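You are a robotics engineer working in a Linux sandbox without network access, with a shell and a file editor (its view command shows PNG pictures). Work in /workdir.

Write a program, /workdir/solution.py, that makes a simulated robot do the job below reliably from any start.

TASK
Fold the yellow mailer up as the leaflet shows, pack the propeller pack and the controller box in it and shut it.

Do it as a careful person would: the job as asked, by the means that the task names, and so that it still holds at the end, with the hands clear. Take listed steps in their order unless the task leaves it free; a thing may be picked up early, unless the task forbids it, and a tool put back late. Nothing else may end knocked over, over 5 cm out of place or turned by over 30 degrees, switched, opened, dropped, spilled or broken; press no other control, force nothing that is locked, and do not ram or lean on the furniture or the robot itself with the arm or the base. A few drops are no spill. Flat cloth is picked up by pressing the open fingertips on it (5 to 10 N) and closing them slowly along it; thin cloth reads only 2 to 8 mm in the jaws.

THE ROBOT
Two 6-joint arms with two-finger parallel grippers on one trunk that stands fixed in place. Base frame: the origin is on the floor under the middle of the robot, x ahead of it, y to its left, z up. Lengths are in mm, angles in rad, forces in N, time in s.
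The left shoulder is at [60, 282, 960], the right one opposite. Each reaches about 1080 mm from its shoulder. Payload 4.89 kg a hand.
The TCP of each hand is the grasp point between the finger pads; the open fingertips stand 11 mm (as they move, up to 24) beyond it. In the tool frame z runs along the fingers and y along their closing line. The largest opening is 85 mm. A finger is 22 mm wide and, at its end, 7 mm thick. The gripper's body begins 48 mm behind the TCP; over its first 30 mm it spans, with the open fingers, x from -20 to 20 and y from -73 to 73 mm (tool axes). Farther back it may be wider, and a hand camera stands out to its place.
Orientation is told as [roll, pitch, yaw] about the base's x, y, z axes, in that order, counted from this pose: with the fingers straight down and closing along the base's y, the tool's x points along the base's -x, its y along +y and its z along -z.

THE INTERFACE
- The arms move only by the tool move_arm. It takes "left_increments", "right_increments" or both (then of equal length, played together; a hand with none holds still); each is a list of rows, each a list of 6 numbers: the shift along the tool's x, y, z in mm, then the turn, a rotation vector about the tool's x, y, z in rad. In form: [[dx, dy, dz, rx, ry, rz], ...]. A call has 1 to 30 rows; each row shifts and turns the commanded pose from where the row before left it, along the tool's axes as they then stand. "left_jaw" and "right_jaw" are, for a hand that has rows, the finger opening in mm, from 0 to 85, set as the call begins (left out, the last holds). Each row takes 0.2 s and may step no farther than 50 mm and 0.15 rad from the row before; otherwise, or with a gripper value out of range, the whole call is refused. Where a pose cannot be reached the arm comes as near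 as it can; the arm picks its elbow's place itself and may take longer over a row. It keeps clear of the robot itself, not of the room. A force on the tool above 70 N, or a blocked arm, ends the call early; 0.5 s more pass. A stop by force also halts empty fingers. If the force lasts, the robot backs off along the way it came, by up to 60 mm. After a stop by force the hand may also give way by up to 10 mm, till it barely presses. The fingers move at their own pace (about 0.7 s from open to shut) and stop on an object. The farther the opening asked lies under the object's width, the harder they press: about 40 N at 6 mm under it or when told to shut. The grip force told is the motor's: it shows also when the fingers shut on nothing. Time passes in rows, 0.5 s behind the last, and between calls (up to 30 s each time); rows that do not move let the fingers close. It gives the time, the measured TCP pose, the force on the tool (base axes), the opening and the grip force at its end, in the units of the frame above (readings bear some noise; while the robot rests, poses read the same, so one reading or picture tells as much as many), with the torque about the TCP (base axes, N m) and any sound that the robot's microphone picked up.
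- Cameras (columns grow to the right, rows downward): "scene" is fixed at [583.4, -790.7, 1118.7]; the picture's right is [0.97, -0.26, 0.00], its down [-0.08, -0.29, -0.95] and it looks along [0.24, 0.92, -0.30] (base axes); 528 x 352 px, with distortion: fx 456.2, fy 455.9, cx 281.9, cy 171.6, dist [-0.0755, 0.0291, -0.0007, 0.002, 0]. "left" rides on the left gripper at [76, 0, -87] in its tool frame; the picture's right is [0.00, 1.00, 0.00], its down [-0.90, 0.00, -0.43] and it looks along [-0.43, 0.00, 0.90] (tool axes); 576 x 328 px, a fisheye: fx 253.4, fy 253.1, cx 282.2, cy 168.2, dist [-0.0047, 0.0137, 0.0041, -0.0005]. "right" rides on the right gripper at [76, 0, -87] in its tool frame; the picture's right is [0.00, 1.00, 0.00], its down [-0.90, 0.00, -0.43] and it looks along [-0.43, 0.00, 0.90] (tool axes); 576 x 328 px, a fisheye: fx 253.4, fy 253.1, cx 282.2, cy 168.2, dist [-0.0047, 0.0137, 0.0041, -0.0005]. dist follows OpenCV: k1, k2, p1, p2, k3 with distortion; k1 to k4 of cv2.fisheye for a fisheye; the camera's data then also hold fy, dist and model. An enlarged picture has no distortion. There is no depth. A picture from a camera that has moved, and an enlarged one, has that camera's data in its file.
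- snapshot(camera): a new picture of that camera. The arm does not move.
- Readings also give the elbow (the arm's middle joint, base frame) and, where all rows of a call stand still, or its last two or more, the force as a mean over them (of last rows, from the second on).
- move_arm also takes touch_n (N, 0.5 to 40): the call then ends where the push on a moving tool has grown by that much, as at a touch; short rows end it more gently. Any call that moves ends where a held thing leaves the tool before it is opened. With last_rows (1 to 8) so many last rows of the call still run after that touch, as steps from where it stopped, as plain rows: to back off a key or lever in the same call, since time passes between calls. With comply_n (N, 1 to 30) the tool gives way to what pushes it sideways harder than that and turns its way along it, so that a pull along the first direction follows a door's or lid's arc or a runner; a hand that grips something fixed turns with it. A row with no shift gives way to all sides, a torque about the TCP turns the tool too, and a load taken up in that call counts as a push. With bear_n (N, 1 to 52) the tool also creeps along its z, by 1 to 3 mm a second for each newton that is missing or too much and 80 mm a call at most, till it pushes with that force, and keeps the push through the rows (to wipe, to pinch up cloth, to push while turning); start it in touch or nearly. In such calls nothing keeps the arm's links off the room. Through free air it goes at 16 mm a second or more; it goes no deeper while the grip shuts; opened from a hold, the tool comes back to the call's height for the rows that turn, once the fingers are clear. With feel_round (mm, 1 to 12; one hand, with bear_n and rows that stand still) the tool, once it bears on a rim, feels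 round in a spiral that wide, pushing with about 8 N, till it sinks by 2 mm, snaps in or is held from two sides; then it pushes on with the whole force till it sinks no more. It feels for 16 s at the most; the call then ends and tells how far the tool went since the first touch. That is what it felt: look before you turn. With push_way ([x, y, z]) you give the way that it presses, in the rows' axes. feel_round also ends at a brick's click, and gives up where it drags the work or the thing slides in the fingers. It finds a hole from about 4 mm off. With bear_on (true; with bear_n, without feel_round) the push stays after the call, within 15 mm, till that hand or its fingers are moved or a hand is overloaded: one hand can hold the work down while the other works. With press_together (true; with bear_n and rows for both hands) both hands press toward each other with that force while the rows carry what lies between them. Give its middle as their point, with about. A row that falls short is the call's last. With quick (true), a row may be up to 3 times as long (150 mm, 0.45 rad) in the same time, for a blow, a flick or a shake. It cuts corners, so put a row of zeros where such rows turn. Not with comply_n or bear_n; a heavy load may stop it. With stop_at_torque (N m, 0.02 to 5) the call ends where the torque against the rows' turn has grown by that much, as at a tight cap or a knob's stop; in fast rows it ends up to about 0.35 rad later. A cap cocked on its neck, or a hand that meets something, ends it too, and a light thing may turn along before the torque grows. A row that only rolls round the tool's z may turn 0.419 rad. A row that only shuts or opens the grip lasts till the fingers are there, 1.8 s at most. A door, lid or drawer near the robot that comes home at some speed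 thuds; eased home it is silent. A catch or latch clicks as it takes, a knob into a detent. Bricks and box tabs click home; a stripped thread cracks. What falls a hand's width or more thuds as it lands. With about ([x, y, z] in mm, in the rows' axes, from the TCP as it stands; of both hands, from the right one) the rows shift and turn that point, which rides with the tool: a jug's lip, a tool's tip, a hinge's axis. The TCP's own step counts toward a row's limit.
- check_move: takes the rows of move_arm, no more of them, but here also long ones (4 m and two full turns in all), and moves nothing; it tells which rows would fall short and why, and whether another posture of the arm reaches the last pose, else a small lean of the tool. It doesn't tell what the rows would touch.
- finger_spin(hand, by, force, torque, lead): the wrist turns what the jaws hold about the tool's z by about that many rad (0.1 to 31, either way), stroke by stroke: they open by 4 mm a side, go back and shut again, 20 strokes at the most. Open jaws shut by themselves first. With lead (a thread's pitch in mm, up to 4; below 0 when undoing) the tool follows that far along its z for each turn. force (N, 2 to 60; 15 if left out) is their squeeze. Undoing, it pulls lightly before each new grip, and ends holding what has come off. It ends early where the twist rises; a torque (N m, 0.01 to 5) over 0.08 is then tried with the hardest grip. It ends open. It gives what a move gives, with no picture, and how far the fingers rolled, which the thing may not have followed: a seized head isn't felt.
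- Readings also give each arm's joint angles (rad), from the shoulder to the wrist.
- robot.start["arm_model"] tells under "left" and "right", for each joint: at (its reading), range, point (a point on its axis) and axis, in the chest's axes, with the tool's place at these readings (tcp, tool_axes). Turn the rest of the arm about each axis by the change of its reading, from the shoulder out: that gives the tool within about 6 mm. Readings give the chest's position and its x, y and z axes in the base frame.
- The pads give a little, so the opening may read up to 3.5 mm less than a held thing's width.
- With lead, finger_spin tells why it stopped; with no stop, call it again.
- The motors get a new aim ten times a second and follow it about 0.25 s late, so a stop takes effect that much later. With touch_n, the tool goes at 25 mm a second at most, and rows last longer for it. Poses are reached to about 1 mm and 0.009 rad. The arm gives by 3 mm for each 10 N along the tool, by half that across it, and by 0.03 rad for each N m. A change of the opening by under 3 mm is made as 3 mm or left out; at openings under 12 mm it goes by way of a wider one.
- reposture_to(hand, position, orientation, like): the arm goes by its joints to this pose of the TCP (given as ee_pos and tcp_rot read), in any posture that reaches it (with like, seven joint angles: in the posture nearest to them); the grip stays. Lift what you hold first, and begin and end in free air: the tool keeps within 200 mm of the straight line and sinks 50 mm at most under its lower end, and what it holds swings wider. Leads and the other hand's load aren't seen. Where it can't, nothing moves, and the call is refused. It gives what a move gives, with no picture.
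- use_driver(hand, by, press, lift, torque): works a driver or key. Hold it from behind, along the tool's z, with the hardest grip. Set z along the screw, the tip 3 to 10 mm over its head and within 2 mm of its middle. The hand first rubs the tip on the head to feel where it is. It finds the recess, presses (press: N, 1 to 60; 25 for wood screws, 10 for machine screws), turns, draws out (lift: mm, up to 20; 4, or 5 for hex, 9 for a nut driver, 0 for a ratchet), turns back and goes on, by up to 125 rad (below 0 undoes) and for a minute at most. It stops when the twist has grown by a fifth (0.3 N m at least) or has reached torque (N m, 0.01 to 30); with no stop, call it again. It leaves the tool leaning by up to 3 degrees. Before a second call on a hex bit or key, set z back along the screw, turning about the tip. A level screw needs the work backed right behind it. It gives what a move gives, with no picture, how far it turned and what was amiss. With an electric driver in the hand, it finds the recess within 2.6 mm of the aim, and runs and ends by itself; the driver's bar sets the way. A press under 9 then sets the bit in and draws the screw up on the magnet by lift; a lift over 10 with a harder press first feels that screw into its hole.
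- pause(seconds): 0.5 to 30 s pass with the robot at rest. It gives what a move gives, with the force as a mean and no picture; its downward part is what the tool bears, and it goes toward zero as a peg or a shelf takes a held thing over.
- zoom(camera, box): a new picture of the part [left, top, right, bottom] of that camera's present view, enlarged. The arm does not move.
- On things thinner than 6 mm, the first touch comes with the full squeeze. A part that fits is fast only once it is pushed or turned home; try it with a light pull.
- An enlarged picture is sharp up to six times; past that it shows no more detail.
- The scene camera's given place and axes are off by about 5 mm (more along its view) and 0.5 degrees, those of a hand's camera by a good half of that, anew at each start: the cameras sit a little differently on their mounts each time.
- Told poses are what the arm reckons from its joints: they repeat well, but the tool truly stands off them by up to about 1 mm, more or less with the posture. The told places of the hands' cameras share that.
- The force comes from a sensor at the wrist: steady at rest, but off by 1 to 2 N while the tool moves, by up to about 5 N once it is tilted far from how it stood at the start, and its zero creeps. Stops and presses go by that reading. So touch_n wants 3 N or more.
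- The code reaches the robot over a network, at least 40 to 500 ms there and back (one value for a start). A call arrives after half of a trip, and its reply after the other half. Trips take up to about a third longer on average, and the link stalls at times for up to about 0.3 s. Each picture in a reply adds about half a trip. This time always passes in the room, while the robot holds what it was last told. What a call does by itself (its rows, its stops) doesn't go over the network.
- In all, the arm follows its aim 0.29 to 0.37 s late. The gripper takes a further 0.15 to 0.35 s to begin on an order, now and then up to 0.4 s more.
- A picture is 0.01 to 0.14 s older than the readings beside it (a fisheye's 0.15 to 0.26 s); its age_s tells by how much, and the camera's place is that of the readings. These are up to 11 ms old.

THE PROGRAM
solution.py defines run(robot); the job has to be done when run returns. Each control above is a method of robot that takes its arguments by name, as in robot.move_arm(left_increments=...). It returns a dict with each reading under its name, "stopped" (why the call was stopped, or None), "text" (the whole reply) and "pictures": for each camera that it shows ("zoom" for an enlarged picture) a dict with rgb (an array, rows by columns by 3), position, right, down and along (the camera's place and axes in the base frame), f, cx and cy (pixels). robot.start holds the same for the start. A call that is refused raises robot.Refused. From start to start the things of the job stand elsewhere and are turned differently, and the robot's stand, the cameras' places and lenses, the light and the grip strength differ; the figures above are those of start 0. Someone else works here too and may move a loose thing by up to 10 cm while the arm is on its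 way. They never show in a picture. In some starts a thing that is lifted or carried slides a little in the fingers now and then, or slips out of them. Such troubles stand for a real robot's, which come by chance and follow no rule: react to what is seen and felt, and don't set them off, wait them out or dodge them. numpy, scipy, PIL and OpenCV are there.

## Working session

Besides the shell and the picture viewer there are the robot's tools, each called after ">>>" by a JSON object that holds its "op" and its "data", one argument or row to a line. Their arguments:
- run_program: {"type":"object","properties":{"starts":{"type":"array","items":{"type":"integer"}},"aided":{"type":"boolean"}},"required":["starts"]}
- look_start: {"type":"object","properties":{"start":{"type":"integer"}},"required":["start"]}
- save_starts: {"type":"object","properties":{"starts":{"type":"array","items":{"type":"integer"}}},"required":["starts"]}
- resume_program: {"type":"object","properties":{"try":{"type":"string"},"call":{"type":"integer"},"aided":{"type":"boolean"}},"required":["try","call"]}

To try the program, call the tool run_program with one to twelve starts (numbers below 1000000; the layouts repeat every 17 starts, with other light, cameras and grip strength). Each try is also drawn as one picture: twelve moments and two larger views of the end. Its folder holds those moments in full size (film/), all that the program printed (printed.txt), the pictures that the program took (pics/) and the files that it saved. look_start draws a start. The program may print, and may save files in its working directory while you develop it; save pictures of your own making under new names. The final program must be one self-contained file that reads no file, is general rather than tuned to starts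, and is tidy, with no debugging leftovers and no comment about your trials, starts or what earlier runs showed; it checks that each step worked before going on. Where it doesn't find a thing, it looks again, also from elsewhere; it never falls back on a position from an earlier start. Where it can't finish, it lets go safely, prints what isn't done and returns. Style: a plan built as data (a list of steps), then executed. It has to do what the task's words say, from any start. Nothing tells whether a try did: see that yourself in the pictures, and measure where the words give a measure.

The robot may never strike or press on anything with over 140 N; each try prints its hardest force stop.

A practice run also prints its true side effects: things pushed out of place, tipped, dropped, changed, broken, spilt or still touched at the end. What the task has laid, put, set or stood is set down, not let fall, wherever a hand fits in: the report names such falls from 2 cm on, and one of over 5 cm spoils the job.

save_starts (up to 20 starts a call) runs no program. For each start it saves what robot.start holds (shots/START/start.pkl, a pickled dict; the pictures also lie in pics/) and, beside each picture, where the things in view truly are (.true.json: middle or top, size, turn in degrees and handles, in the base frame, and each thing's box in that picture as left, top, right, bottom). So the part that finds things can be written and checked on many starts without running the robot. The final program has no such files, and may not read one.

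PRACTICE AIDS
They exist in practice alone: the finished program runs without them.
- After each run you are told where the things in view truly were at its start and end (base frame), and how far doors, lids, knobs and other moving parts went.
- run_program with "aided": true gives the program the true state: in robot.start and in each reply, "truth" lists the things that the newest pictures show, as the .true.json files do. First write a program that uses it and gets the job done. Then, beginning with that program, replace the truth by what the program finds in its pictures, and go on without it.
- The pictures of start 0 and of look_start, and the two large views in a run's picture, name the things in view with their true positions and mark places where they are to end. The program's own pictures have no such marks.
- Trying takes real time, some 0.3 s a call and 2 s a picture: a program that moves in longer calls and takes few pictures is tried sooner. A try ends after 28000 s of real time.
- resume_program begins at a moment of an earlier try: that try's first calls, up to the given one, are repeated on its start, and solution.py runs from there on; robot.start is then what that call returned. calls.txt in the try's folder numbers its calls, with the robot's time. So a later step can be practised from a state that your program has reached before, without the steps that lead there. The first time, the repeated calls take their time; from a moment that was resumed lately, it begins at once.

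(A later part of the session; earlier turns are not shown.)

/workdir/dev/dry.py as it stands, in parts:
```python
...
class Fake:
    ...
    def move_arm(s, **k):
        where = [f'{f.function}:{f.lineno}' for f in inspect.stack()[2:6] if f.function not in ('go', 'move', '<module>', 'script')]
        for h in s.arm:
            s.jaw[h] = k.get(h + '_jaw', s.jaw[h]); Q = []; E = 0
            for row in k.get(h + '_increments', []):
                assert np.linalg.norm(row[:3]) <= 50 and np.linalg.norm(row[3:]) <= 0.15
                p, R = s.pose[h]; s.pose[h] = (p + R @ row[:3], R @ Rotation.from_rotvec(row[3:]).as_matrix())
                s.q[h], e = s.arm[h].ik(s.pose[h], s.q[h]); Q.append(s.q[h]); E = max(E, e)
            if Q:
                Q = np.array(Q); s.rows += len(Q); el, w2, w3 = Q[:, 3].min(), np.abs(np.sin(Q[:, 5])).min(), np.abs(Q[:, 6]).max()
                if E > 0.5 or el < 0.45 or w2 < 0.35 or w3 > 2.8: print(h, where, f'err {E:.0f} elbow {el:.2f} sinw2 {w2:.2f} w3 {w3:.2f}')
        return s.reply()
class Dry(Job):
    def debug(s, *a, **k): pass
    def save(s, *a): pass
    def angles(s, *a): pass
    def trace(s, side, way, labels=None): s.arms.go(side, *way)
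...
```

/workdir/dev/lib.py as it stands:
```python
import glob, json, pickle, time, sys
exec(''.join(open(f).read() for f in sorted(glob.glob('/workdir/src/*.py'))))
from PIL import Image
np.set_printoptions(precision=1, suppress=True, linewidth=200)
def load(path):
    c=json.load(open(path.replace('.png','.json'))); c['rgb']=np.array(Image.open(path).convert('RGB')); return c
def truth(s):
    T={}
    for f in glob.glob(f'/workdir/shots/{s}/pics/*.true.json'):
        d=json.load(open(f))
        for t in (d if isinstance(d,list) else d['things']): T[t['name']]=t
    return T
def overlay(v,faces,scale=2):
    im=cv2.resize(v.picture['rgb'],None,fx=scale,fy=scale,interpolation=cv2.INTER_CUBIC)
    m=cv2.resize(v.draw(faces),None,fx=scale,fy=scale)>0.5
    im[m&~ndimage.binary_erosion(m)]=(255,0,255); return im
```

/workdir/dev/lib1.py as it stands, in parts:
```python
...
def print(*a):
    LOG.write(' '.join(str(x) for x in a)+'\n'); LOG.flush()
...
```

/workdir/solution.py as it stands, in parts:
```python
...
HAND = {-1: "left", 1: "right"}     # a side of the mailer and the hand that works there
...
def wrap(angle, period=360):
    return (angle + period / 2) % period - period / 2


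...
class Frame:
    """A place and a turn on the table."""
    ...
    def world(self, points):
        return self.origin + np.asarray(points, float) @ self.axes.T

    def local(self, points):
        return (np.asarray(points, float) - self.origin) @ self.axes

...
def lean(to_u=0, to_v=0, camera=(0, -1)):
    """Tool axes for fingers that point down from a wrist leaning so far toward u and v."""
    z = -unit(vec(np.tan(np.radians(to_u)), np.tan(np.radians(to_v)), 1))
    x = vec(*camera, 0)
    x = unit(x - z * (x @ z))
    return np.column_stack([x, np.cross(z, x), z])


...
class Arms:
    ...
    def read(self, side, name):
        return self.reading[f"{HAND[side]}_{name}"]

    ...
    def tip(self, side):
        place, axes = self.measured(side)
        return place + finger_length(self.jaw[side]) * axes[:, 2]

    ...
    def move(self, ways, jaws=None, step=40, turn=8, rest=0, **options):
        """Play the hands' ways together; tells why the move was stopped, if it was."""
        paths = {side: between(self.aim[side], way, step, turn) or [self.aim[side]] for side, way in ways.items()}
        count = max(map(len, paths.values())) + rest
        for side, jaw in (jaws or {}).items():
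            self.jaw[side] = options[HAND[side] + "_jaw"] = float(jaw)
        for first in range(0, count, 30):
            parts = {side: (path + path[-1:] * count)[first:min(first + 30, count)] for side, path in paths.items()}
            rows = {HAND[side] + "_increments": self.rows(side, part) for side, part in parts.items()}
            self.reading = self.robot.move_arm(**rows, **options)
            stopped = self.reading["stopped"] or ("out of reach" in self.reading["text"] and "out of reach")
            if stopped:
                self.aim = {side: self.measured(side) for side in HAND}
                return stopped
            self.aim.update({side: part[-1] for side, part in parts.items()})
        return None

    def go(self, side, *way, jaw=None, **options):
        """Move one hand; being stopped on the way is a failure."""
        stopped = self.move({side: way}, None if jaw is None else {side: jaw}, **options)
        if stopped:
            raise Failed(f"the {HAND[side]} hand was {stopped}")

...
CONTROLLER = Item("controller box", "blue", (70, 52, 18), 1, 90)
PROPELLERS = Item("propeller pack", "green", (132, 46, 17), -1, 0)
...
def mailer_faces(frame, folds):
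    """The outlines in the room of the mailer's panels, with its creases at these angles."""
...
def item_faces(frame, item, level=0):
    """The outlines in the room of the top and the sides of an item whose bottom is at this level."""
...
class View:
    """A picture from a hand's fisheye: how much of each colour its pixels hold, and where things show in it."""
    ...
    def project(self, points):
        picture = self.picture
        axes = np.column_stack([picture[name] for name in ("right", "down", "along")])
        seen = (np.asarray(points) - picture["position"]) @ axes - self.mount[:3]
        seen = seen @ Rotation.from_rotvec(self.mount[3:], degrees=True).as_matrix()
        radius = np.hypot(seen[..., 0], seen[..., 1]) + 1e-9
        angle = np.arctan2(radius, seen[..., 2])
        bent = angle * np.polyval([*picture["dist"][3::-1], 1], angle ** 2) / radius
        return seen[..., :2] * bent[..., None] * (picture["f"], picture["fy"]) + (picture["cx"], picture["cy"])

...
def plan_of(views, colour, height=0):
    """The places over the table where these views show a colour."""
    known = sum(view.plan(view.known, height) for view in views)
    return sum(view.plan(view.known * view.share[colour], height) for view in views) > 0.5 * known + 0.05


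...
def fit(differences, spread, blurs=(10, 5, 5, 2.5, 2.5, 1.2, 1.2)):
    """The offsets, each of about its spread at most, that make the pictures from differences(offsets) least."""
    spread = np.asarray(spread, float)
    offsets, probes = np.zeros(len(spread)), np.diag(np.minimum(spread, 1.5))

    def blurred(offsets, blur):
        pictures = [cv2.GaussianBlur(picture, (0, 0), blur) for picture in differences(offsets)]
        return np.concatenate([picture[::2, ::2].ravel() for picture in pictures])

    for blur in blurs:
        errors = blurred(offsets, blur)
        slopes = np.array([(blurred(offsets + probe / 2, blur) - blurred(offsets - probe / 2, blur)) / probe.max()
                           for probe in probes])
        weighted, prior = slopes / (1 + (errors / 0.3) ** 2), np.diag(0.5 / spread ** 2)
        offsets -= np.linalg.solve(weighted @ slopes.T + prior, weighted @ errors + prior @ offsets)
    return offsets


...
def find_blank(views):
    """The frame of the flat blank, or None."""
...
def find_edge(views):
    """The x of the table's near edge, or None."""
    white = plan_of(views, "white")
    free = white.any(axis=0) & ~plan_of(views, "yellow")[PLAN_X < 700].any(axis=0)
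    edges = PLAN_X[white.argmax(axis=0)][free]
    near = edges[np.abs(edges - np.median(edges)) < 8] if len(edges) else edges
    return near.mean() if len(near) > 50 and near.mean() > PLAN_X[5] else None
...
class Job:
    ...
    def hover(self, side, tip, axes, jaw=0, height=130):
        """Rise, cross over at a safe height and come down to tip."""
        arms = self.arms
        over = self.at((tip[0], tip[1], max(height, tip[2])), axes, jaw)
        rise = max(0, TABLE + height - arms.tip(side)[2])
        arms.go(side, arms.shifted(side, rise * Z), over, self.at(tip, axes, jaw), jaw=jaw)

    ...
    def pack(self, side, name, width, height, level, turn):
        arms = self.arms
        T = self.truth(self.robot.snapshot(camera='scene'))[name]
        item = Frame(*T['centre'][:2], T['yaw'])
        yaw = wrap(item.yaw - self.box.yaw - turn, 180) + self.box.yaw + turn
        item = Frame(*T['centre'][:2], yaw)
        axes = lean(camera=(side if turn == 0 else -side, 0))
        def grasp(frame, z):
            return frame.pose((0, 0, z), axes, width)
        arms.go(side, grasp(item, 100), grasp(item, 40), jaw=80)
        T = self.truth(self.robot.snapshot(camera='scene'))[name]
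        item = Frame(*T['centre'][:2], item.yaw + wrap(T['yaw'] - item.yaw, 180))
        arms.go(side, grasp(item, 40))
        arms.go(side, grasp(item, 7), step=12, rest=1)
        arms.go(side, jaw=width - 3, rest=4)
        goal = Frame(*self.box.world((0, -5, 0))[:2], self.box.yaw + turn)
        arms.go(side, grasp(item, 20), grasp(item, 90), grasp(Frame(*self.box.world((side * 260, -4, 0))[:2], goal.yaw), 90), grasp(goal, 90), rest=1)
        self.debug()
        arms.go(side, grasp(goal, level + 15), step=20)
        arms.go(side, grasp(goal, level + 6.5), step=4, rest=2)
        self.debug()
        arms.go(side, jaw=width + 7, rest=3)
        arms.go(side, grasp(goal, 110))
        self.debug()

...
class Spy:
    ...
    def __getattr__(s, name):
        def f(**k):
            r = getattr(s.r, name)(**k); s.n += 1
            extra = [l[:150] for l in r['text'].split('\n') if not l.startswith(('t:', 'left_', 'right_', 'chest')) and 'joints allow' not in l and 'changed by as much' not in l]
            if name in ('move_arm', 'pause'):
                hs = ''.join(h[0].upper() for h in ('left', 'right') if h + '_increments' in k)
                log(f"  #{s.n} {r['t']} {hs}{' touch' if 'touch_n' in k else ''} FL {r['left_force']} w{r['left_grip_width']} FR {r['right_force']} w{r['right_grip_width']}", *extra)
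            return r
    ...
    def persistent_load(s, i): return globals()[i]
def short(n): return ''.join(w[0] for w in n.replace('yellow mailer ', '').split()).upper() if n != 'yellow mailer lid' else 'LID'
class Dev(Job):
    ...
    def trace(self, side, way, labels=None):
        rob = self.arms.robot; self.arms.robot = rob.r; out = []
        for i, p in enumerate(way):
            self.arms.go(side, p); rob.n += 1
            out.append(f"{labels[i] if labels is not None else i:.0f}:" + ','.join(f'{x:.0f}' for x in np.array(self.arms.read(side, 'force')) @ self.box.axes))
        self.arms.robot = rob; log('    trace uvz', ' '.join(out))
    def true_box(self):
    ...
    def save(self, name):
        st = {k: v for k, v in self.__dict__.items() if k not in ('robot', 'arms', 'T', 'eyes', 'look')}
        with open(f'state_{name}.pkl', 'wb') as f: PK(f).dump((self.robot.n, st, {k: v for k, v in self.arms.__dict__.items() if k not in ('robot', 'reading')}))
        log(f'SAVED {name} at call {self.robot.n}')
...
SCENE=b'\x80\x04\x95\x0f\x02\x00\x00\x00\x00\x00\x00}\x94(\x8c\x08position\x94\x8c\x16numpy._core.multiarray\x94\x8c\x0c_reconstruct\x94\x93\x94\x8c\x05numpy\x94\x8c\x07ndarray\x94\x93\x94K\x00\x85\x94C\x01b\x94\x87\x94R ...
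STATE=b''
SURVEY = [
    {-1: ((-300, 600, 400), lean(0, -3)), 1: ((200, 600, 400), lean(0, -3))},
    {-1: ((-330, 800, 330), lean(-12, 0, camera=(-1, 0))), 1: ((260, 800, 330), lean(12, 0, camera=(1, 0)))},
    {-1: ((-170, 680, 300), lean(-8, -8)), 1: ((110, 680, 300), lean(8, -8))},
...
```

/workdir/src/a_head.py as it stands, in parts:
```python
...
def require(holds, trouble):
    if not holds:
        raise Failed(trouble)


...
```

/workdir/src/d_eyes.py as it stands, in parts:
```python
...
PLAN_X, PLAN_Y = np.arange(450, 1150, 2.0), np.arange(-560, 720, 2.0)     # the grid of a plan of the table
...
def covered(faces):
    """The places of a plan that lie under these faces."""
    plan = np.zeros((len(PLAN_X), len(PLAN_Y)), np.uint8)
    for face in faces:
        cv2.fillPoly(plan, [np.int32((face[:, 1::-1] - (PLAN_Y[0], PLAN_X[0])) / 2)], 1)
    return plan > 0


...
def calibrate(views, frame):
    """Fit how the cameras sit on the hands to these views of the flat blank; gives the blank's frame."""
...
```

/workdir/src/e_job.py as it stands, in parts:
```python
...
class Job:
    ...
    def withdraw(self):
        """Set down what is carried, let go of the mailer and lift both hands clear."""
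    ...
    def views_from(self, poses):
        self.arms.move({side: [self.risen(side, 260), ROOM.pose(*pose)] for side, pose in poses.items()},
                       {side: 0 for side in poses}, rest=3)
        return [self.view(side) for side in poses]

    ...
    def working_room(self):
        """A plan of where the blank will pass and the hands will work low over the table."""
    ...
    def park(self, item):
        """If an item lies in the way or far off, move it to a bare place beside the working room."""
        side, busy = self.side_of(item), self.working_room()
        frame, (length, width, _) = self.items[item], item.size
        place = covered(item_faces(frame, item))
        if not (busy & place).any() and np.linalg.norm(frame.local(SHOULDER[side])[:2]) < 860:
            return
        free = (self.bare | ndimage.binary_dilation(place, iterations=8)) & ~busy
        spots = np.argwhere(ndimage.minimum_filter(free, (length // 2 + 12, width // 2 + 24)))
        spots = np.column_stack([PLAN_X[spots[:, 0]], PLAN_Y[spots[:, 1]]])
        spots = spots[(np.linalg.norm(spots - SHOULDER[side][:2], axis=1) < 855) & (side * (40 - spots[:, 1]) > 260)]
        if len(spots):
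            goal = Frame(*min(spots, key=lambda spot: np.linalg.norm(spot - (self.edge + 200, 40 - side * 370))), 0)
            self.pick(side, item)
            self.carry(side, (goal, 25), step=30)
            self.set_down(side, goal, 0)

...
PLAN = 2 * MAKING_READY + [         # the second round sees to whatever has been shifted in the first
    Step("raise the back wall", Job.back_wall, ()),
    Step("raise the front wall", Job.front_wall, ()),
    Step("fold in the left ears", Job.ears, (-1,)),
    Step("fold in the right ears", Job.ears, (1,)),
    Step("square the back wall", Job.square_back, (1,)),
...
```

```bash
cd /workdir; cat > dev/harness.py <<'E'


# ================================================================ dev harness
import pickle, time, io, traceback
np.set_printoptions(precision=1, suppress=True, linewidth=200)
LOG = open('log.txt', 'w'); LOG2 = open('detail.txt', 'w')
def detail(*a):
    LOG2.write(' '.join(str(x) for x in a) + '\n'); LOG2.flush()
def log(*a):
    LOG.write(' '.join(str(x) for x in a) + '\n'); LOG.flush(); detail(*a)
def short(n): return ''.join(w[0] for w in n.replace('yellow mailer ', '').replace('lid wing', 'wing').split()).upper() if n not in ('lid', 'yellow mailer lid') else 'LID'
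class Spy:
    def __init__(s, r, n): s.r = r; s.start = r.start; s.Refused = r.Refused; s.n = n; s.T = {}; s.fmax = 0
    def __getattr__(s, name):
        def f(**k):
            r = getattr(s.r, name)(**k); s.n += 1
            if name in ('snapshot', 'zoom'): s.T.update({t['name']: t for t in r.get('truth') or []}); return r
            s.T = {}
            extra = [l[:110] for l in r['text'].split('\n') if not l.startswith(('t:', 'left_', 'right_', 'chest')) and 'joints allow' not in l and 'changed by as much' not in l]
            hs = ''.join(h[0].upper() for h in ('left', 'right') if h + '_increments' in k)
            s.fmax = max(s.fmax, np.linalg.norm(r['left_force']), np.linalg.norm(r['right_force']))
            where = [x.name + ':' + str(x.lineno) for x in traceback.extract_stack() if x.name not in ('f', 'go', 'move', 'together', 'nudge')][-1]
            detail(f"  #{s.n} {r['t']} {where} {hs} FL {r['left_force']} w{r['left_grip_width']} FR {r['right_force']} w{r['right_grip_width']}")
            if extra: log(f'      #{s.n} {where}', *extra)
            return r
        return f
class PK(pickle.Pickler):
    def persistent_id(s, o):
        return o.__name__ if isinstance(o, type) and globals().get(o.__name__) is o else None
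class UPK(pickle.Unpickler):
    def persistent_load(s, i): return globals()[i]
def off(f, t, p=360): return np.r_[f.origin[:2] - t['centre'][:2], wrap(f.yaw - t['yaw'], p)]
class Dev(Job):
    def truth(self):
        T = self.robot.T; m = T.get('yellow mailer')
        A = sorted((short(n), t['now']) for n, t in T.items() if 'now' in t and abs(t['now']) > 2.5 and (abs(t['now'] - 90) > 2.5 or 'lid' in n or 'tuck' in n))
        return ' '.join(f'{n}={a:.0f}' for n, a in A) + (f" box {m['centre'][:2]} {m['yaw']} tilt {m['tilt']} err {off(self.box, m)}" if m and self.box else '')
    def debug(self, size=0.17):
        p = self.robot.start['pictures']['scene'] if 'scene' in self.robot.start['pictures'] else pickle.loads(SCENE)
        d = (self.box or Frame(700, 40, 0)).world((0, 20, 60)) - p['position']; z = d @ p['along']
        cx, cy = p['cx'] + p['f'] * (d @ p['right']) / z, p['cy'] + p['f'] * (d @ p['down']) / z
        h = p['f'] * size * 1000 / z; H, W = p['shape']  if 'shape' in p else p['rgb'].shape[:2]
        try:
            self.robot.zoom(camera='scene', box=[int(max(0, cx - h * 1.3)), int(max(0, cy - h * .87)), int(min(W, cx + h * 1.3)), int(min(H, cy + h * .87))])
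        except self.robot.Refused: self.robot.snapshot(camera='scene')
        log('    dbg', self.truth(), [self.box.local(self.arms.tip(s)) for s in HAND] if self.box else '')
    def angles(self, cam='scene'):
        self.robot.snapshot(camera=cam); log('    ang', self.truth())
    def inspect(self, side, expected=None, **k):
        try: return Job.inspect(self, side, expected, **k)
        finally: log(f'    #{self.robot.n} saw', ' '.join(f'{short(n)}={self.folds.get(n, -99):.0f}' for n in expected or {}), '|', self.truth())
    def search(self, what, find, views=(), least=1):
        r = Job.search(self, what, find, views, least); t = self.robot.T.get('yellow mailer' if what == 'blank' else what)
        if isinstance(r[0], Frame): log('    found', what, r[0].origin[:2], f'{r[0].yaw:.0f}', 'err', t and off(r[0], t, 180), len(r[1]), 'views')
        else: log(f'    found edge {r[0]:.1f}')
        return r
    def trace(self, side, way, labels=None):
        rob = self.arms.robot; self.arms.robot = rob.r; out = []
        for i, p in enumerate(way):
            self.arms.go(side, p); rob.n += 1
            out.append(f"{labels[i] if labels is not None else i:.0f}:" + ','.join(f'{x:.0f}' for x in np.array(self.arms.read(side, 'force')) @ self.box.axes))
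        self.arms.robot = rob; log('    trace uvz', ' '.join(out))
    def save(self, name):
        st = {k: v for k, v in self.__dict__.items() if k not in ('robot', 'arms')}
        with open(f'state_{name}.pkl', 'wb') as f: PK(f).dump((self.robot.n, st, {k: v for k, v in self.arms.__dict__.items() if k not in ('robot', 'reading')}))
    def steps(self, first=0, last=99, tries=1):
        for i, step in list(enumerate(PLAN))[first:last + 1]:
            self.save(i); log(f'[{i}] @{self.robot.n} {step.action.__name__}', *[getattr(a, 'colour', a) for a in step.arguments])
            for n in range(tries):
                try:
                    step.action(self, *step.arguments); break
                except Failed as e:
                    log('  TROUBLE', e); self.debug()
                    if n == tries - 1: raise
                    self.withdraw()
            if self.robot.fmax > 45: log(f'    fmax {self.robot.fmax:.0f}')
            self.robot.fmax = 0
        self.save(i + 1); log(f'[{i + 1}] @{self.robot.n} end')
def run(robot):
    n, st, ar = UPK(io.BytesIO(STATE)).load() if STATE else (0, {}, {})
    job = Dev(Spy(robot, n)); job.__dict__.update(st); job.arms.__dict__.update(ar)
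    try:
        script(job)
    except Failed as e:
        log('FAILED', e)
E
cat > dev/mk.py <<'E'
"""mk.py [RUNDIR-prefix STATE] < script : builds a dev solution.py (e.g. mk.py 036_start3 12)"""
import sys,glob,pickle,re,pickletools
src=''.join(open(f).read() for f in sorted(glob.glob('src/*.py')))
state=b''; p={}
if len(sys.argv)>1:
    d=glob.glob(f'runs/{sys.argv[1]}*')[0]; start=int(d.split('start')[1].split('_')[0])
    p=dict(pickle.load(open(f'shots/{start%17}/start.pkl','rb'))['pictures']['scene']); p['shape']=p.pop('rgb').shape[:2]
    state=open(f'{d}/state_{sys.argv[2]}.pkl','rb').read()
    print(d,'resume call',[a for o,a,_ in pickletools.genops(state) if o.name.startswith('BININT')][0])
open('solution.py','w').write(src+open('dev/harness.py').read()+f'\nSCENE={pickle.dumps(p)!r}\nSTATE={state!r}\n'+sys.stdin.read())
E
python3 - <<'E'
s=open('/workdir/dev/dry.py').read()
i=s.index('class Dry(Job)')
s=s[:i]+'''def require(*a): pass
def find_item(views, item, level=0): return views[0].items[item]
class Dry(Job):
    def debug(s, *a, **k): pass
    def angles(s, *a): pass
    def view(s, side): return s
    def inside(s, *a): return False
    def inspect(s, side, expected=None, **k):
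        s.hover(side, (side * 110, 0, 260), lean(side * 18, 0, camera=(side, 0)), height=260); s.folds.update(expected or {})
    def steps(s, first=0, last=99):
        for step in PLAN[first:last + 1]: step.action(s, *step.arguments)
exec(sys.stdin.read())
for edge, y in [(600, 40), (650, 40)] if len(sys.argv) < 2 else [tuple(map(float, a.split(','))) for a in sys.argv[1:]]:
    j = Dry(Fake()); j.edge = edge; j.box = Frame(edge + 70, y, -90); j.items = {CONTROLLER: Frame(edge + 230, -300, 0), PROPELLERS: Frame(edge + 200, 420, 0)}
    print('edge', edge, 'y', y); script(j); print(' rows', j.robot.rows)
'''
open('/workdir/dev/dry.py','w').write(s)
E
python3 dev/dry.py <<'E'
def script(j):
    for o in OUTLOOKS: j.views_from(o)
    j.views_from(OUTLOOKS[2]); j.steps(8); j.withdraw()
E
cat > /tmp/t3.py <<'E'
exec(open('dev/lib.py').read())
ims=[]
class R: start=pickle.load(open('shots/0/start.pkl','rb'))
class P(Job):
    def pick(s,*a): pass
    def carry(s,*a,**k): pass
    def set_down(s,side,goal,l): s.goal=goal
for s in (1,3,6,7,8,9,10,12,13,14):
    fs=[f for f in sorted(glob.glob(f'runs/035_start{s}/pics/*.png')) if '000_' not in f]
    V=[View(load(f),np.zeros(6)) for f in fs]
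    j=P(R); j.box=find_blank(V); j.bare=plan_of(V,'white')>0.5; j.edge=find_edge(V)
    im=np.dstack([j.bare*150,j.bare*150,j.bare*150]).astype(np.uint8); im[j.working_room()]//=2; im[j.working_room(),0]+=100
    im[covered(mailer_faces(j.box,{}))]=(230,200,0)
    for it,c in ((CONTROLLER,(0,0,255)),(PROPELLERS,(0,200,0))):
        j.items[it]=find_item(V,it); j.goal=None; j.park(it); im[covered(item_faces(j.items[it],it))]=c
        if j.goal: im[covered(item_faces(j.goal,it))]=(0,255,255)
    ims.append(cv2.resize(im[::-1,::-1],None,fx=.5,fy=.5,interpolation=cv2.INTER_AREA))
Image.fromarray(np.vstack([np.hstack(ims[:5]),np.hstack(ims[5:])])).save('/tmp/m.png')
E
python3 /tmp/t3.py
```

```text
edge 600 y 40
 rows 1835
edge 650 y 40
left ['together:166', 'back_wall:718', 'steps:42'] err 0 elbow 0.40 sinw2 0.64 w3 1.56
left ['together:166', 'back_wall:720', 'steps:42'] err 0 elbow 0.41 sinw2 0.64 w3 1.74
 rows 1835Traceback (most recent call last):
  File "/tmp/t3.py", line 15, in <module>
    j.items[it]=find_item(V,it); j.goal=None; j.park(it); im[covered(item_faces(j.items[it],it))]=c
                                              ~~~~~~^^^^
  File "<string>", line 668, in park
  File "<string>", line 593, in side_of
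AttributeError: 'NoneType' object has no attribute 'origin'
```

View /tmp/m.png

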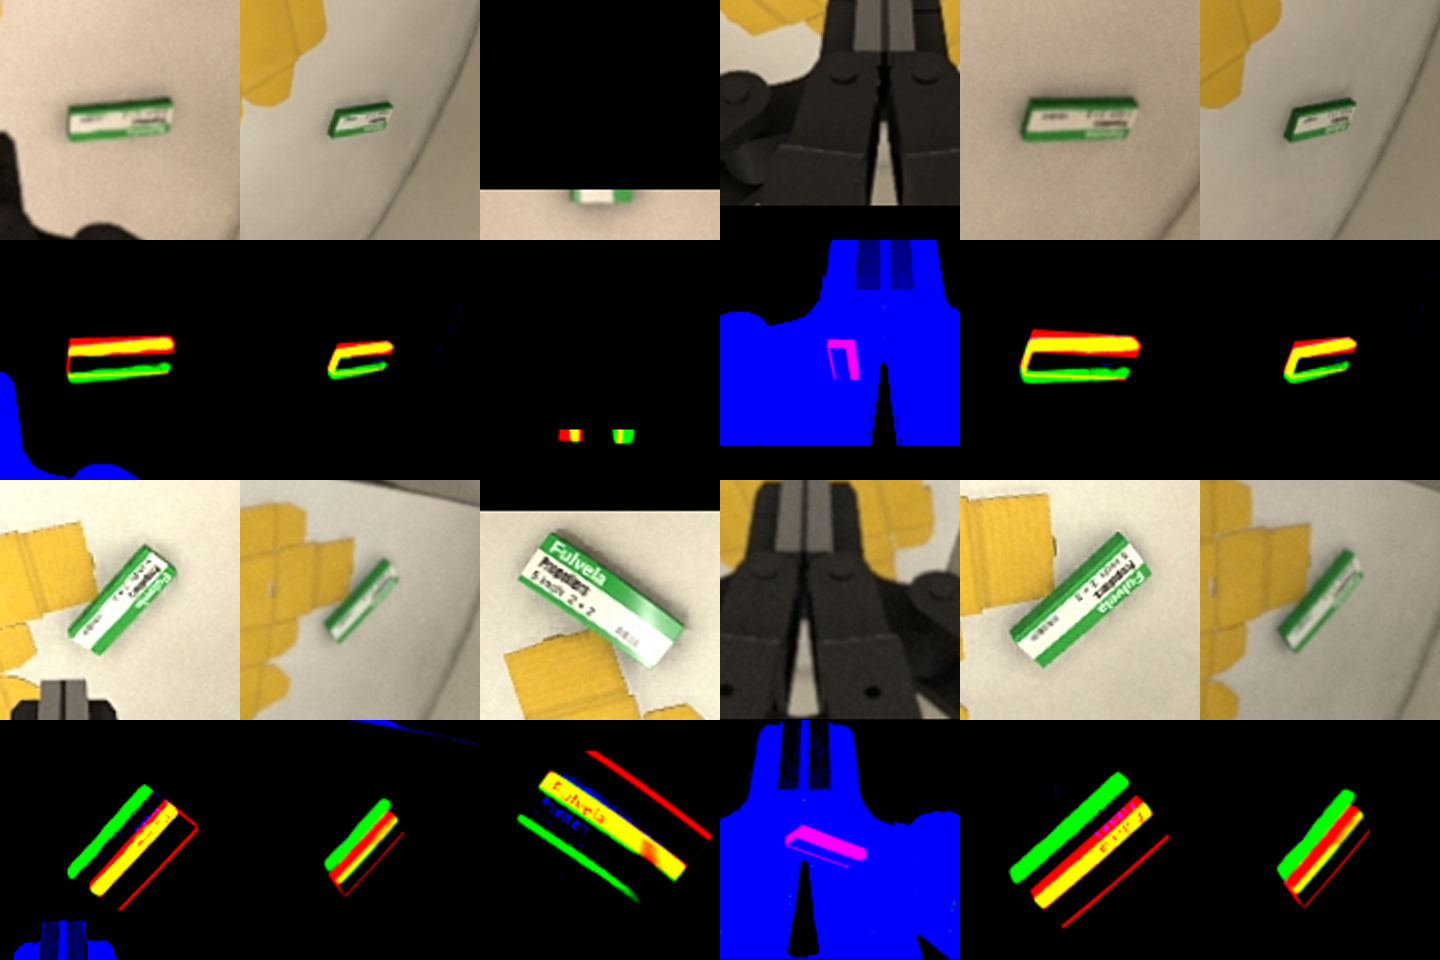

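```bash
cd /workdir; python3 - <<'E'
s=open('/tmp/t3.py').read()
s=s.replace("    V=[View(load(f),np.zeros(6)) for f in fs]\n","    M={'left':np.zeros(6),'right':np.zeros(6)}\n    V=[View(load(f),M['left' if 'left' in f else 'right']) for f in fs]\n    print(s,[find_item(V,i) is None for i in (CONTROLLER,PROPELLERS)],end=' ')\n").replace("j.box=find_blank(V)","j.box=calibrate(V,find_blank(V))")
open('/tmp/t3.py','w').write(s)
E
python3 /tmp/t3.py
```

```text
1 [False, False] 3 [False, False] 6 [False, False] 7 [False, False] 8 [False, False] 9 [True, False] 10 [False, False] 12 [False, False] 13 [False, False] 14 [False, False] 
```

View /tmp/m.png

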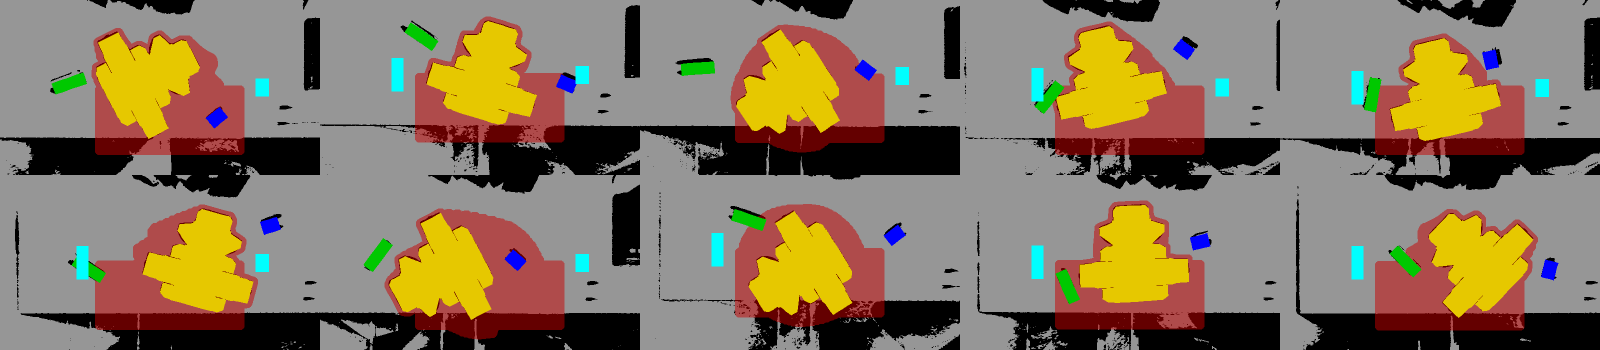

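```bash
cd /workdir; python3 - <<'E'
s=open('src/e_job.py').read()
s=s.replace("free = (self.bare | ndimage.binary_dilation(place, iterations=8)) & ~busy","free = (self.bare | ndimage.binary_dilation(place, iterations=8)) & ~busy & (PLAN_X[:, None] > self.edge + 30)")
open('src/e_job.py','w').write(s)
E
python3 dev/mk.py <<'E'
def script(j): j.steps()
E
```

```text
(no output)
```

>>> {"op": "run_program", "data": {
  "starts": [0,6,7],
  "aided": true
}}

```text
start 0: the program ran to its end; ended at 266 s after 92 calls; force stops 0; side effects: mailer front is still touched; picture: runs/036_start0/film.png
truly, at the start (base frame, mm): yellow mailer middle [730.0, -10.0, 752.0], turned -122.0 degrees; propeller pack middle [948.0, 307.0, 758.0], turned 28.0 degrees; yellow mailer inside top [733.0, -12.0, 753.0], turned -122.0 degrees; controller box middle [778.0, -283.0, 759.0], turned 90.0 degrees; yellow mailer right inner wall middle [629.0, -170.0, 752.0], turned to -0.0 degrees (shut 90.0, open 0.0); yellow mailer right wall top middle [647.0, -141.0, 752.0], turned to -0.0 degrees (shut 90.0, open 0.0); yellow mailer right front ear middle [603.0, -57.0, 752.0], turned to -0.0 degrees (shut 90.0, open 0.0); yellow mailer right outer wall middle [666.0, -111.0, 752.0], turned to 0.0 degrees (shut 90.0, open 0.0); yellow mailer left front ear middle [718.0, 125.0, 752.0], turned to -0.0 degrees (shut 90.0, open 0.0); yellow mailer right back ear middle [741.0, -144.0, 752.0], turned to -0.0 degrees (shut 90.0, open 0.0); yellow mailer front wall middle [660.0, 34.0, 752.0], turned to -0.0 degrees (shut 90.0, open 0.0); yellow mailer left wall top middle [812.0, 121.0, 752.0], turned to -0.0 degrees (shut 90.0, open 0.0); yellow mailer left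 inner wall middle [830.0, 150.0, 752.0], turned to -0.0 degrees (shut 90.0, open 0.0); yellow mailer left outer wall middle [794.0, 92.0, 752.0], turned to 0.0 degrees (shut 90.0, open 0.0); yellow mailer right lid wing middle [815.0, -182.0, 752.0], turned to -0.0 degrees (shut 90.0, open 0.0)
truly, at the end (base frame, mm): yellow mailer middle [669.0, 40.0, 751.0], turned -91.0 degrees; propeller pack middle [798.0, 410.0, 758.0], turned 0.0 degrees; yellow mailer inside top [673.0, 40.0, 753.0], turned -91.0 degrees; controller box middle [799.0, -330.0, 759.0], turned -180.0 degrees; yellow mailer front wall middle [618.0, 41.0, 783.0], turned to 89.9 degrees (shut 90.0, open 0.0); yellow mailer right front ear middle [611.0, -66.0, 782.0], turned to -11.6 degrees (shut 90.0, open 0.0); yellow mailer right outer wall middle [667.0, -80.0, 752.0], turned to 0.0 degrees (shut 90.0, open 0.0); yellow mailer back wall middle [727.0, 39.0, 783.0], turned to 79.6 degrees (shut 90.0, open 0.0); yellow mailer left front ear middle [642.0, 126.0, 782.0], turned to 89.3 degrees (shut 90.0, open 0.0); yellow mailer right back ear middle [730.0, -68.0, 780.0], turned to -14.3 degrees (shut 90.0, open 0.0); yellow mailer right wall top middle [666.0, -115.0, 752.0], turned to 0.0 degrees (shut 90.0, open 0.0); yellow mailer lid middle [747.0, 38.0, 861.0], turned to -6.9 degrees (shut 90.0, open 0.0); yellow mailer left back ear middle [706.0, 125.0, 785.0], turned to 87.6 degrees (shut 90.0, open 0.0); yellow mailer right lid wing middle [745.0, -62.0, 861.0], turned to -0.0 degrees (shut 90.0, open 0.0); yellow mailer right inner wall middle [665.0, -149.0, 752.0], turned to 0.0 degrees (shut 90.0, open 0.0); yellow mailer left outer wall middle [672.0, 160.0, 752.0], turned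 to 0.0 degrees (shut 90.0, open 0.0)
truly, parts that move: yellow mailer right inner wall turns from 90 (shut) to 0 (open) degrees: -0 at the start, -0 to -0 on the way, 0 at the end; yellow mailer right wall top turns from 90 (shut) to 0 (open) degrees: -0 at the start, -0 to -0 on the way, 0 at the end; yellow mailer right front ear turns from 90 (shut) to 0 (open) degrees: -0 at the start, -25.6 to 0.1 on the way, -11.6 at the end; yellow mailer right outer wall turns from 90 (shut) to 0 (open) degrees: 0 at the start, 0 to 0.5 on the way, 0 at the end; yellow mailer left front ear turns from 90 (shut) to 0 (open) degrees: -0 at the start, -25.6 to 156.6 on the way, 89.3 at the end; yellow mailer right back ear turns from 90 (shut) to 0 (open) degrees: -0 at the start, -29.7 to -0 on the way, -14.3 at the end; yellow mailer front wall turns from 90 (shut) to 0 (open) degrees: -0 at the start, -2.8 to 145.6 on the way, 89.9 at the end; yellow mailer left wall top turns from 90 (shut) to 0 (open) degrees: -0 at the start, -0 to -0 on the way, 0 at the end

start 6: the program ran to its end; ended at 266 s after 94 calls; force stops 0; side effects: mailer front is still touched; picture: runs/036_start6/film.png
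truly, at the start (base frame, mm): yellow mailer middle [828.0, 77.0, 752.0], turned 33.0 degrees; propeller pack middle [877.0, 488.0, 758.0], turned -85.0 degrees; yellow mailer inside top [826.0, 81.0, 753.0], turned 33.0 degrees; controller box middle [870.0, -183.0, 759.0], turned 52.0 degrees; yellow mailer left inner wall middle [670.0, -26.0, 752.0], turned to -0.0 degrees (shut 90.0, open 0.0); yellow mailer tuck flap middle [696.0, 280.0, 751.0], turned to 0.0 degrees (shut 90.0, open 0.0); yellow mailer left wall top middle [699.0, -8.0, 752.0], turned to -0.0 degrees (shut 90.0, open 0.0); yellow mailer left lid wing middle [655.0, 160.0, 752.0], turned to -0.0 degrees (shut 90.0, open 0.0); yellow mailer left outer wall middle [728.0, 12.0, 752.0], turned to 0.0 degrees (shut 90.0, open 0.0); yellow mailer left back ear middle [694.0, 87.0, 752.0], turned to -0.0 degrees (shut 90.0, open 0.0); yellow mailer left front ear middle [783.0, -50.0, 752.0], turned to -0.0 degrees (shut 90.0, open 0.0); yellow mailer lid middle [738.0, 215.0, 752.0], turned to -0.0 degrees (shut 90.0, open 0.0)
truly, at the end (base frame, mm): yellow mailer middle [715.0, 36.0, 752.0], turned -92.0 degrees; propeller pack middle [877.0, 488.0, 758.0], turned -85.0 degrees; yellow mailer inside top [719.0, 36.0, 753.0], turned -92.0 degrees; controller box middle [845.0, -331.0, 759.0], turned 0.0 degrees; yellow mailer front wall middle [664.0, 38.0, 783.0], turned to 89.6 degrees (shut 90.0, open 0.0); yellow mailer right front ear middle [655.0, -69.0, 782.0], turned to -11.0 degrees (shut 90.0, open 0.0); yellow mailer right outer wall middle [711.0, -84.0, 752.0], turned to 0.0 degrees (shut 90.0, open 0.0); yellow mailer back wall middle [774.0, 34.0, 782.0], turned to 76.1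 degrees (shut 90.0, open 0.0); yellow mailer left front ear middle [690.0, 122.0, 782.0], turned to 90.3 degrees (shut 90.0, open 0.0); yellow mailer right back ear middle [770.0, -73.0, 781.0], turned to -1.1 degrees (shut 90.0, open 0.0); yellow mailer right wall top middle [710.0, -119.0, 752.0], turned to 0.0 degrees (shut 90.0, open 0.0); yellow mailer lid middle [794.0, 33.0, 861.0], turned to -0.1 degrees (shut 90.0, open 0.0); yellow mailer left back ear middle [756.0, 122.0, 786.0], turned to 84.5 degrees (shut 90.0, open 0.0); yellow mailer right lid wing middle [790.0, -67.0, 861.0], turned to 0.0 degrees (shut 90.0, open 0.0); yellow mailer right inner wall middle [708.0, -152.0, 752.0], turned to -0.0 degrees (shut 90.0, open 0.0); yellow mailer left outer wall middle [720.0, 156.0, 752.0], turned to 0.0 degrees (shut 90.0, open 0.0)
truly, parts that move: yellow mailer left inner wall turns from 90 (shut) to 0 (open) degrees: -0 at the start, -0 to -0 on the way, -0 at the end; yellow mailer tuck flap turns from 90 (shut) to 0 (open) degrees: 0 at the start, 0 to 1.1 on the way, 1.1 at the end; yellow mailer left wall top turns from 90 (shut) to 0 (open) degrees: -0 at the start, -0 to -0 on the way, 0 at the end; yellow mailer left lid wing turns from 90 (shut) to 0 (open) degrees: -0 at the start, -0 to 1.2 on the way, 1.2 at the end; yellow mailer left outer wall turns from 90 (shut) to 0 (open) degrees: 0 at the start, -0.3 to 0 on the way, 0 at the end; yellow mailer left back ear turns from 90 (shut) to 0 (open) degrees: -0 at the start, -11.4 to 148.7 on the way, 84.5 at the end; yellow mailer left front ear turns from 90 (shut) to 0 (open) degrees: -0 at the start, -24.6 to 158.9 on the way, 90.3 at the end; yellow mailer lid turns from 90 (shut)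 to 0 (open) degrees: -0 at the start, -13.4 to 7 on the way, -0.1 at the end

start 7: the program ran to its end; ended at 452 s after 174 calls; force stops 0; side effects: none; picture: runs/036_start7/film.png
truly, at the start (base frame, mm): yellow mailer middle [768.0, 114.0, 752.0], turned -76.0 degrees; propeller pack middle [759.0, 360.0, 760.0], turned -38.0 degrees; yellow mailer inside top [772.0, 115.0, 753.0], turned -76.0 degrees; controller box middle [951.0, -176.0, 759.0], turned -127.0 degrees; yellow mailer left inner wall middle [723.0, 297.0, 751.0], turned to 0.0 degrees (shut 90.0, open 0.0); yellow mailer left front ear middle [663.0, 199.0, 752.0], turned to -0.0 degrees (shut 90.0, open 0.0); yellow mailer right front ear middle [715.0, -10.0, 752.0], turned to -0.0 degrees (shut 90.0, open 0.0); yellow mailer left wall top middle [731.0, 264.0, 751.0], turned to -0.0 degrees (shut 90.0, open 0.0); yellow mailer left outer wall middle [739.0, 230.0, 751.0], turned to -0.0 degrees (shut 90.0, open 0.0); yellow mailer right inner wall middle [814.0, -69.0, 751.0], turned to 0.0 degrees (shut 90.0, open 0.0); red plug middle [651.0, -453.0, 757.0], turned 0.0 degrees; yellow mailer right wall top middle [805.0, -36.0, 751.0], turned to 0.0 degrees (shut 90.0, open 0.0); yellow mailer right outer wall middle [797.0, -3.0, 751.0], turned to -0.0 degrees (shut 90.0, open 0.0); yellow plug middle [714.0, -460.0, 756.0], turned 0.0 degrees; yellow mailer front wall middle [688.0, 94.0, 752.0], turned to -0.0 degrees (shut 90.0, open 0.0); yellow mailer left back ear middle [821.0, 238.0, 751.0], turned to 0.0 degrees (shut 90.0, open 0.0)
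truly, at the end (base frame, mm): yellow mailer middle [679.0, 33.0, 751.0], turned -92.0 degrees; propeller pack middle [808.0, 442.0, 758.0], turned 0.0 degrees; yellow mailer inside top [683.0, 33.0, 753.0], turned -92.0 degrees; controller box middle [800.0, -329.0, 759.0], turned -180.0 degrees; yellow mailer right wall top middle [674.0, -94.0, 804.0], turned to 40.4 degrees (shut 90.0, open 0.0); yellow mailer tuck flap middle [737.0, 31.0, 942.0], turned to 1.1 degrees (shut 90.0, open 0.0); yellow mailer right lid wing middle [731.0, -69.0, 864.0], turned to 0.0 degrees (shut 90.0, open 0.0); yellow mailer right inner wall middle [675.0, -66.0, 819.0], turned to 66.6 degrees (shut 90.0, open 0.0); yellow mailer left lid wing middle [738.0, 131.0, 864.0], turned to 1.2 degrees (shut 90.0, open 0.0); yellow mailer right outer wall middle [675.0, -75.0, 776.0], turned to 51.4 degrees (shut 90.0, open 0.0); yellow mailer right front ear middle [646.0, -51.0, 782.0], turned to 89.4 degrees (shut 90.0, open 0.0); yellow mailer left wall top middle [682.0, 118.0, 815.0], turned to 80.4 degrees (shut 90.0, open 0.0); yellow mailer lid middle [735.0, 31.0, 864.0], turned to -0.1 degrees (shut 90.0, open 0.0); yellow mailer right back ear middle [706.0, -54.0, 782.0], turned to 87.6 degrees (shut 90.0, open 0.0); yellow mailer left inner wall middle [682.0, 114.0, 785.0], turned to 98.8 degrees (shut 90.0, open 0.0); yellow mailer left outer wall middle [683.0, 122.0, 783.0], turned to 89.6 degrees (shut 90.0, open 0.0)
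truly, parts that move: yellow mailer left inner wall turns from 90 (shut) to 0 (open) degrees: 0 at the start, 0 to 110.4 on the way, 98.8 at the end; yellow mailer left front ear turns from 90 (shut) to 0 (open) degrees: -0 at the start, -27.9 to 152.2 on the way, 89.4 at the end; yellow mailer right front ear turns from 90 (shut) to 0 (open) degrees: -0 at the start, -27.9 to 165.9 on the way, 89.4 at the end; yellow mailer left wall top turns from 90 (shut) to 0 (open) degrees: -0 at the start, -0 to 83.1 on the way, 80.4 at the end; yellow mailer left outer wall turns from 90 (shut) to 0 (open) degrees: -0 at the start, -0.7 to 90.4 on the way, 89.6 at the end; yellow mailer right inner wall turns from 90 (shut) to 0 (open) degrees: 0 at the start, 0 to 111.5 on the way, 66.6 at the end; yellow mailer right wall top turns from 90 (shut) to 0 (open) degrees: 0 at the start, 0 to 70.5 on the way, 40.4 at the end; yellow mailer right outer wall turns from 90 (shut) to 0 (open) degrees: -0 at the start, -0 to 90.5 on the way, 51.4 at the end
```

```bash
cd /workdir; for d in runs/036*; do echo == $d; cut -c1-210 $d/log.txt; tail -4 $d/printed.txt; done
```

```text
== runs/036_start0
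[0] @0 survey
    found blank [728.  -11.4] 238 err [-2.  -1.4  0.1] 6 views
    found edge 598.1
    found controller box [ 777.6 -283.5] 90 err [-0.4 -0.5  0.2] 6 views
    found propeller pack [948.3 307.8] 28 err [ 0.3  0.8 -0.3] 6 views
[1] @9 park blue
    found controller box [ 778.1 -282.5] 90 err [0.1 0.5 0. ] 1 views
[2] @19 park green
    found propeller pack [947.6 306.5] 28 err [-0.4 -0.5 -0.2] 1 views
[3] @29 align
    found blank [672.8  45.2] 275 err [-2.2 -0.8 -0.3] 2 views
    found blank [668.5  39.9] 269 err [-1.5 -0.1 -0.5] 2 views
[4] @41 survey
    found blank [668.5  40. ] 269 err [-1.5 -0.  -0.5] 6 views
    found edge 599.2
    found controller box [ 799.7 -329.3] 180 err [ 0.7  0.7 -0.2] 6 views
    found propeller pack [797.7 409.8] 0 err [-0.3 -0.2  0.5] 6 views
[5] @50 park blue
[6] @50 park green
[7] @50 align
[8] @50 back_wall
    #62 saw BW=85 | BW=86 LBE=-14 LID=-7 RBE=-14 box [667.0, 40.0] -91.0 tilt 0 err [-1.8  2.6  0.3]
[9] @62 front_wall
    #73 saw FW=79 | BW=86 FW=87 LBE=-14 LFE=-12 LID=-7 RBE=-14 RFE=-12 box [669.0, 41.0] -92.0 tilt 0 err [-0.1  3.   0.8]
[10] @73 ears -1
    #91 saw LBE=90 LFE=17 | BW=80 LID=-7 RBE=-14 RFE=-12 box [669.0, 40.0] -91.0 tilt 0 err [16.7  5.5  4. ]
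  TROUBLE the left front ear stands at 17 degrees
    dbg BW=80 LID=-7 RBE=-14 RFE=-12 box [669.0, 40.0] -91.0 tilt 0 err [16.7  5.5  4. ] [array([-108.1,   -7.3,  260.9]), array([ 27.6, -69.8,  33.2])]
FAILED the left front ear stands at 17 degrees
== runs/036_start6
[0] @0 survey
    found blank [823.5  77.5] 33 err [-4.5  0.5  0.4] 6 views
    found edge 646.6
    found controller box [ 869.3 -182.6] 52 err [-0.7  0.4 -0.2] 6 views
    found propeller pack [875.6 488.6] 274 err [-1.4  0.6 -0.6] 6 views
[1] @9 park blue
    found controller box [ 869.5 -180.1] 52 err [-0.5  2.9 -0. ] 1 views
[2] @19 park green
[3] @19 align
    found blank [797.7  34. ] -3 err [-3.3 -0.  -0.1] 2 views
    found blank [778.6  36.7] 323 err [-3.4  0.7  0.4] 2 views
    found blank [734.1  35.7] 280 err [-2.9  0.7  0.1] 2 views
    found blank [718.1  38.9] 269 err [-2.9 -0.1  0.4] 2 views
[4] @43 survey
    found blank [718.2  39. ] 269 err [-2.8  0.   0.4] 6 views
    found edge 647.3
    found controller box [ 844.1 -329. ] 360 err [-0.9  2.  -0.4] 6 views
    found propeller pack [875.2 488.7] 274 err [-1.8  0.7 -0.6] 6 views
[5] @52 park blue
[6] @52 park green
[7] @52 align
[8] @52 back_wall
    #64 saw BW=85 | BW=82 box [708.0, 36.0] -92.0 tilt 0 err [-1.9  2.   0.3]
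[9] @64 front_wall
    #75 saw FW=81 | BW=81 FW=86 LFE=-11 RFE=-11 box [711.0, 38.0] -93.0 tilt 0 err [0.9 2.  0.7]
[10] @75 ears -1
    #93 saw LBE=90 LFE=15 | BW=76 LBE=84 RFE=-11 box [715.0, 36.0] -92.0 tilt 0 err [13.4  3.2  3.5]
  TROUBLE the left front ear stands at 15 degrees
    dbg BW=76 LBE=84 RFE=-11 box [715.0, 36.0] -92.0 tilt 0 err [13.4  3.2  3.5] [array([-109.4,   -7.4,  260.8]), array([ 26.9, -67.1,  31.4])]
FAILED the left front ear stands at 15 degrees
== runs/036_start7
[0] @0 survey
    found blank [770.5 112.4] 284 err [ 2.5 -1.6  0.2] 6 views
    found edge 599.3
    found controller box [ 952.5 -176.1] 233 err [ 1.5 -0.1  0.2] 6 views
    found propeller pack [761.1 361.8] 322 err [ 2.1  1.8 -0. ] 6 views
[1] @9 park blue
    found controller box [ 951.2 -176.7] 233 err [ 0.2 -0.7 -0. ] 1 views
[2] @19 park green
    found propeller pack [761.1 360. ] 322 err [ 2.1 -0.  -0.1] 1 views
[3] @29 align
    found blank [670.2  37.6] 268 err [-0.8  0.6 -0.5] 2 views
[4] @35 survey
    found blank [670.2  38. ] 268 err [-0.8  1.  -0.5] 6 views
    found edge 600.0
    found controller box [ 799.6 -327.6] 180 err [-0.4  1.4 -0.2] 6 views
    found propeller pack [809.4 441.4] 0 err [ 1.4 -0.6  0.2] 6 views
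[5] @44 park blue
[6] @44 park green
[7] @44 align
[8] @44 back_wall
    #56 saw BW=84 | BW=81 box [655.0, 30.0] -96.0 tilt 0 err [0.6 1.7 0.6]
[9] @56 front_wall
    #67 saw FW=86 | BW=80 FW=87 LFE=-13 RFE=-13 box [658.0, 31.0] -97.0 tilt 0 err [2.7 2.1 0.9]
[10] @67 ears -1
    #85 saw LBE=90 LFE=90 | BW=75 LFE=87 RFE=-13 box [661.0, 29.0] -96.0 tilt 0 err [13.6  6.5  3.8]
[11] @85 ears 1
    #106 saw RBE=90 RFE=90 | BW=77 LFE=86 RFE=95 box [677.0, 32.0] -92.0 tilt 0 err [ 9.1 -5.8 -2.5]
[12] @106 square_back 1
    #113 saw LID=-6 | BW=81 LFE=86 RFE=95 box [677.0, 32.0] -92.0 tilt 0 err [ 3.5 -0.2 -1.5]
[13] @113 side_wall 1
    #136 saw  | BW=81 LFE=86 RIW=111 RWT=69 box [679.0, 32.0] -94.0 tilt 0 err [4.4 1.4 1.5]
[14] @136 side_wall -1
      #152 side_wall:809 stopped in row 3 (left hand): the held thing left the tool; the commanded pose is now the measured one
    #160 saw  | BW=82 LIW=110 LWT=71 box [679.0, 32.0] -92.0 tilt 0 err [ 1.9 -3.7 -1. ]
[15] @160 seat -1
      #166 seat:823 heard: click
    #173 saw LOW=90 | LIW=99 LWT=80 RIW=67 ROW=51 RWT=40 box [679.0, 33.0] -92.0 tilt 0 err [ 1.9 -4.7 -1. ]
  TROUBLE the mailer does not look as it should
    dbg LIW=99 LWT=80 RIW=67 ROW=51 RWT=40 box [679.0, 33.0] -92.0 tilt 0 err [ 1.9 -4.7 -1. ] [array([-109.6,  -59.4,  260.1]), array([249.9, -29.6, 150.1])]
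FAILED the mailer does not look as it should
```

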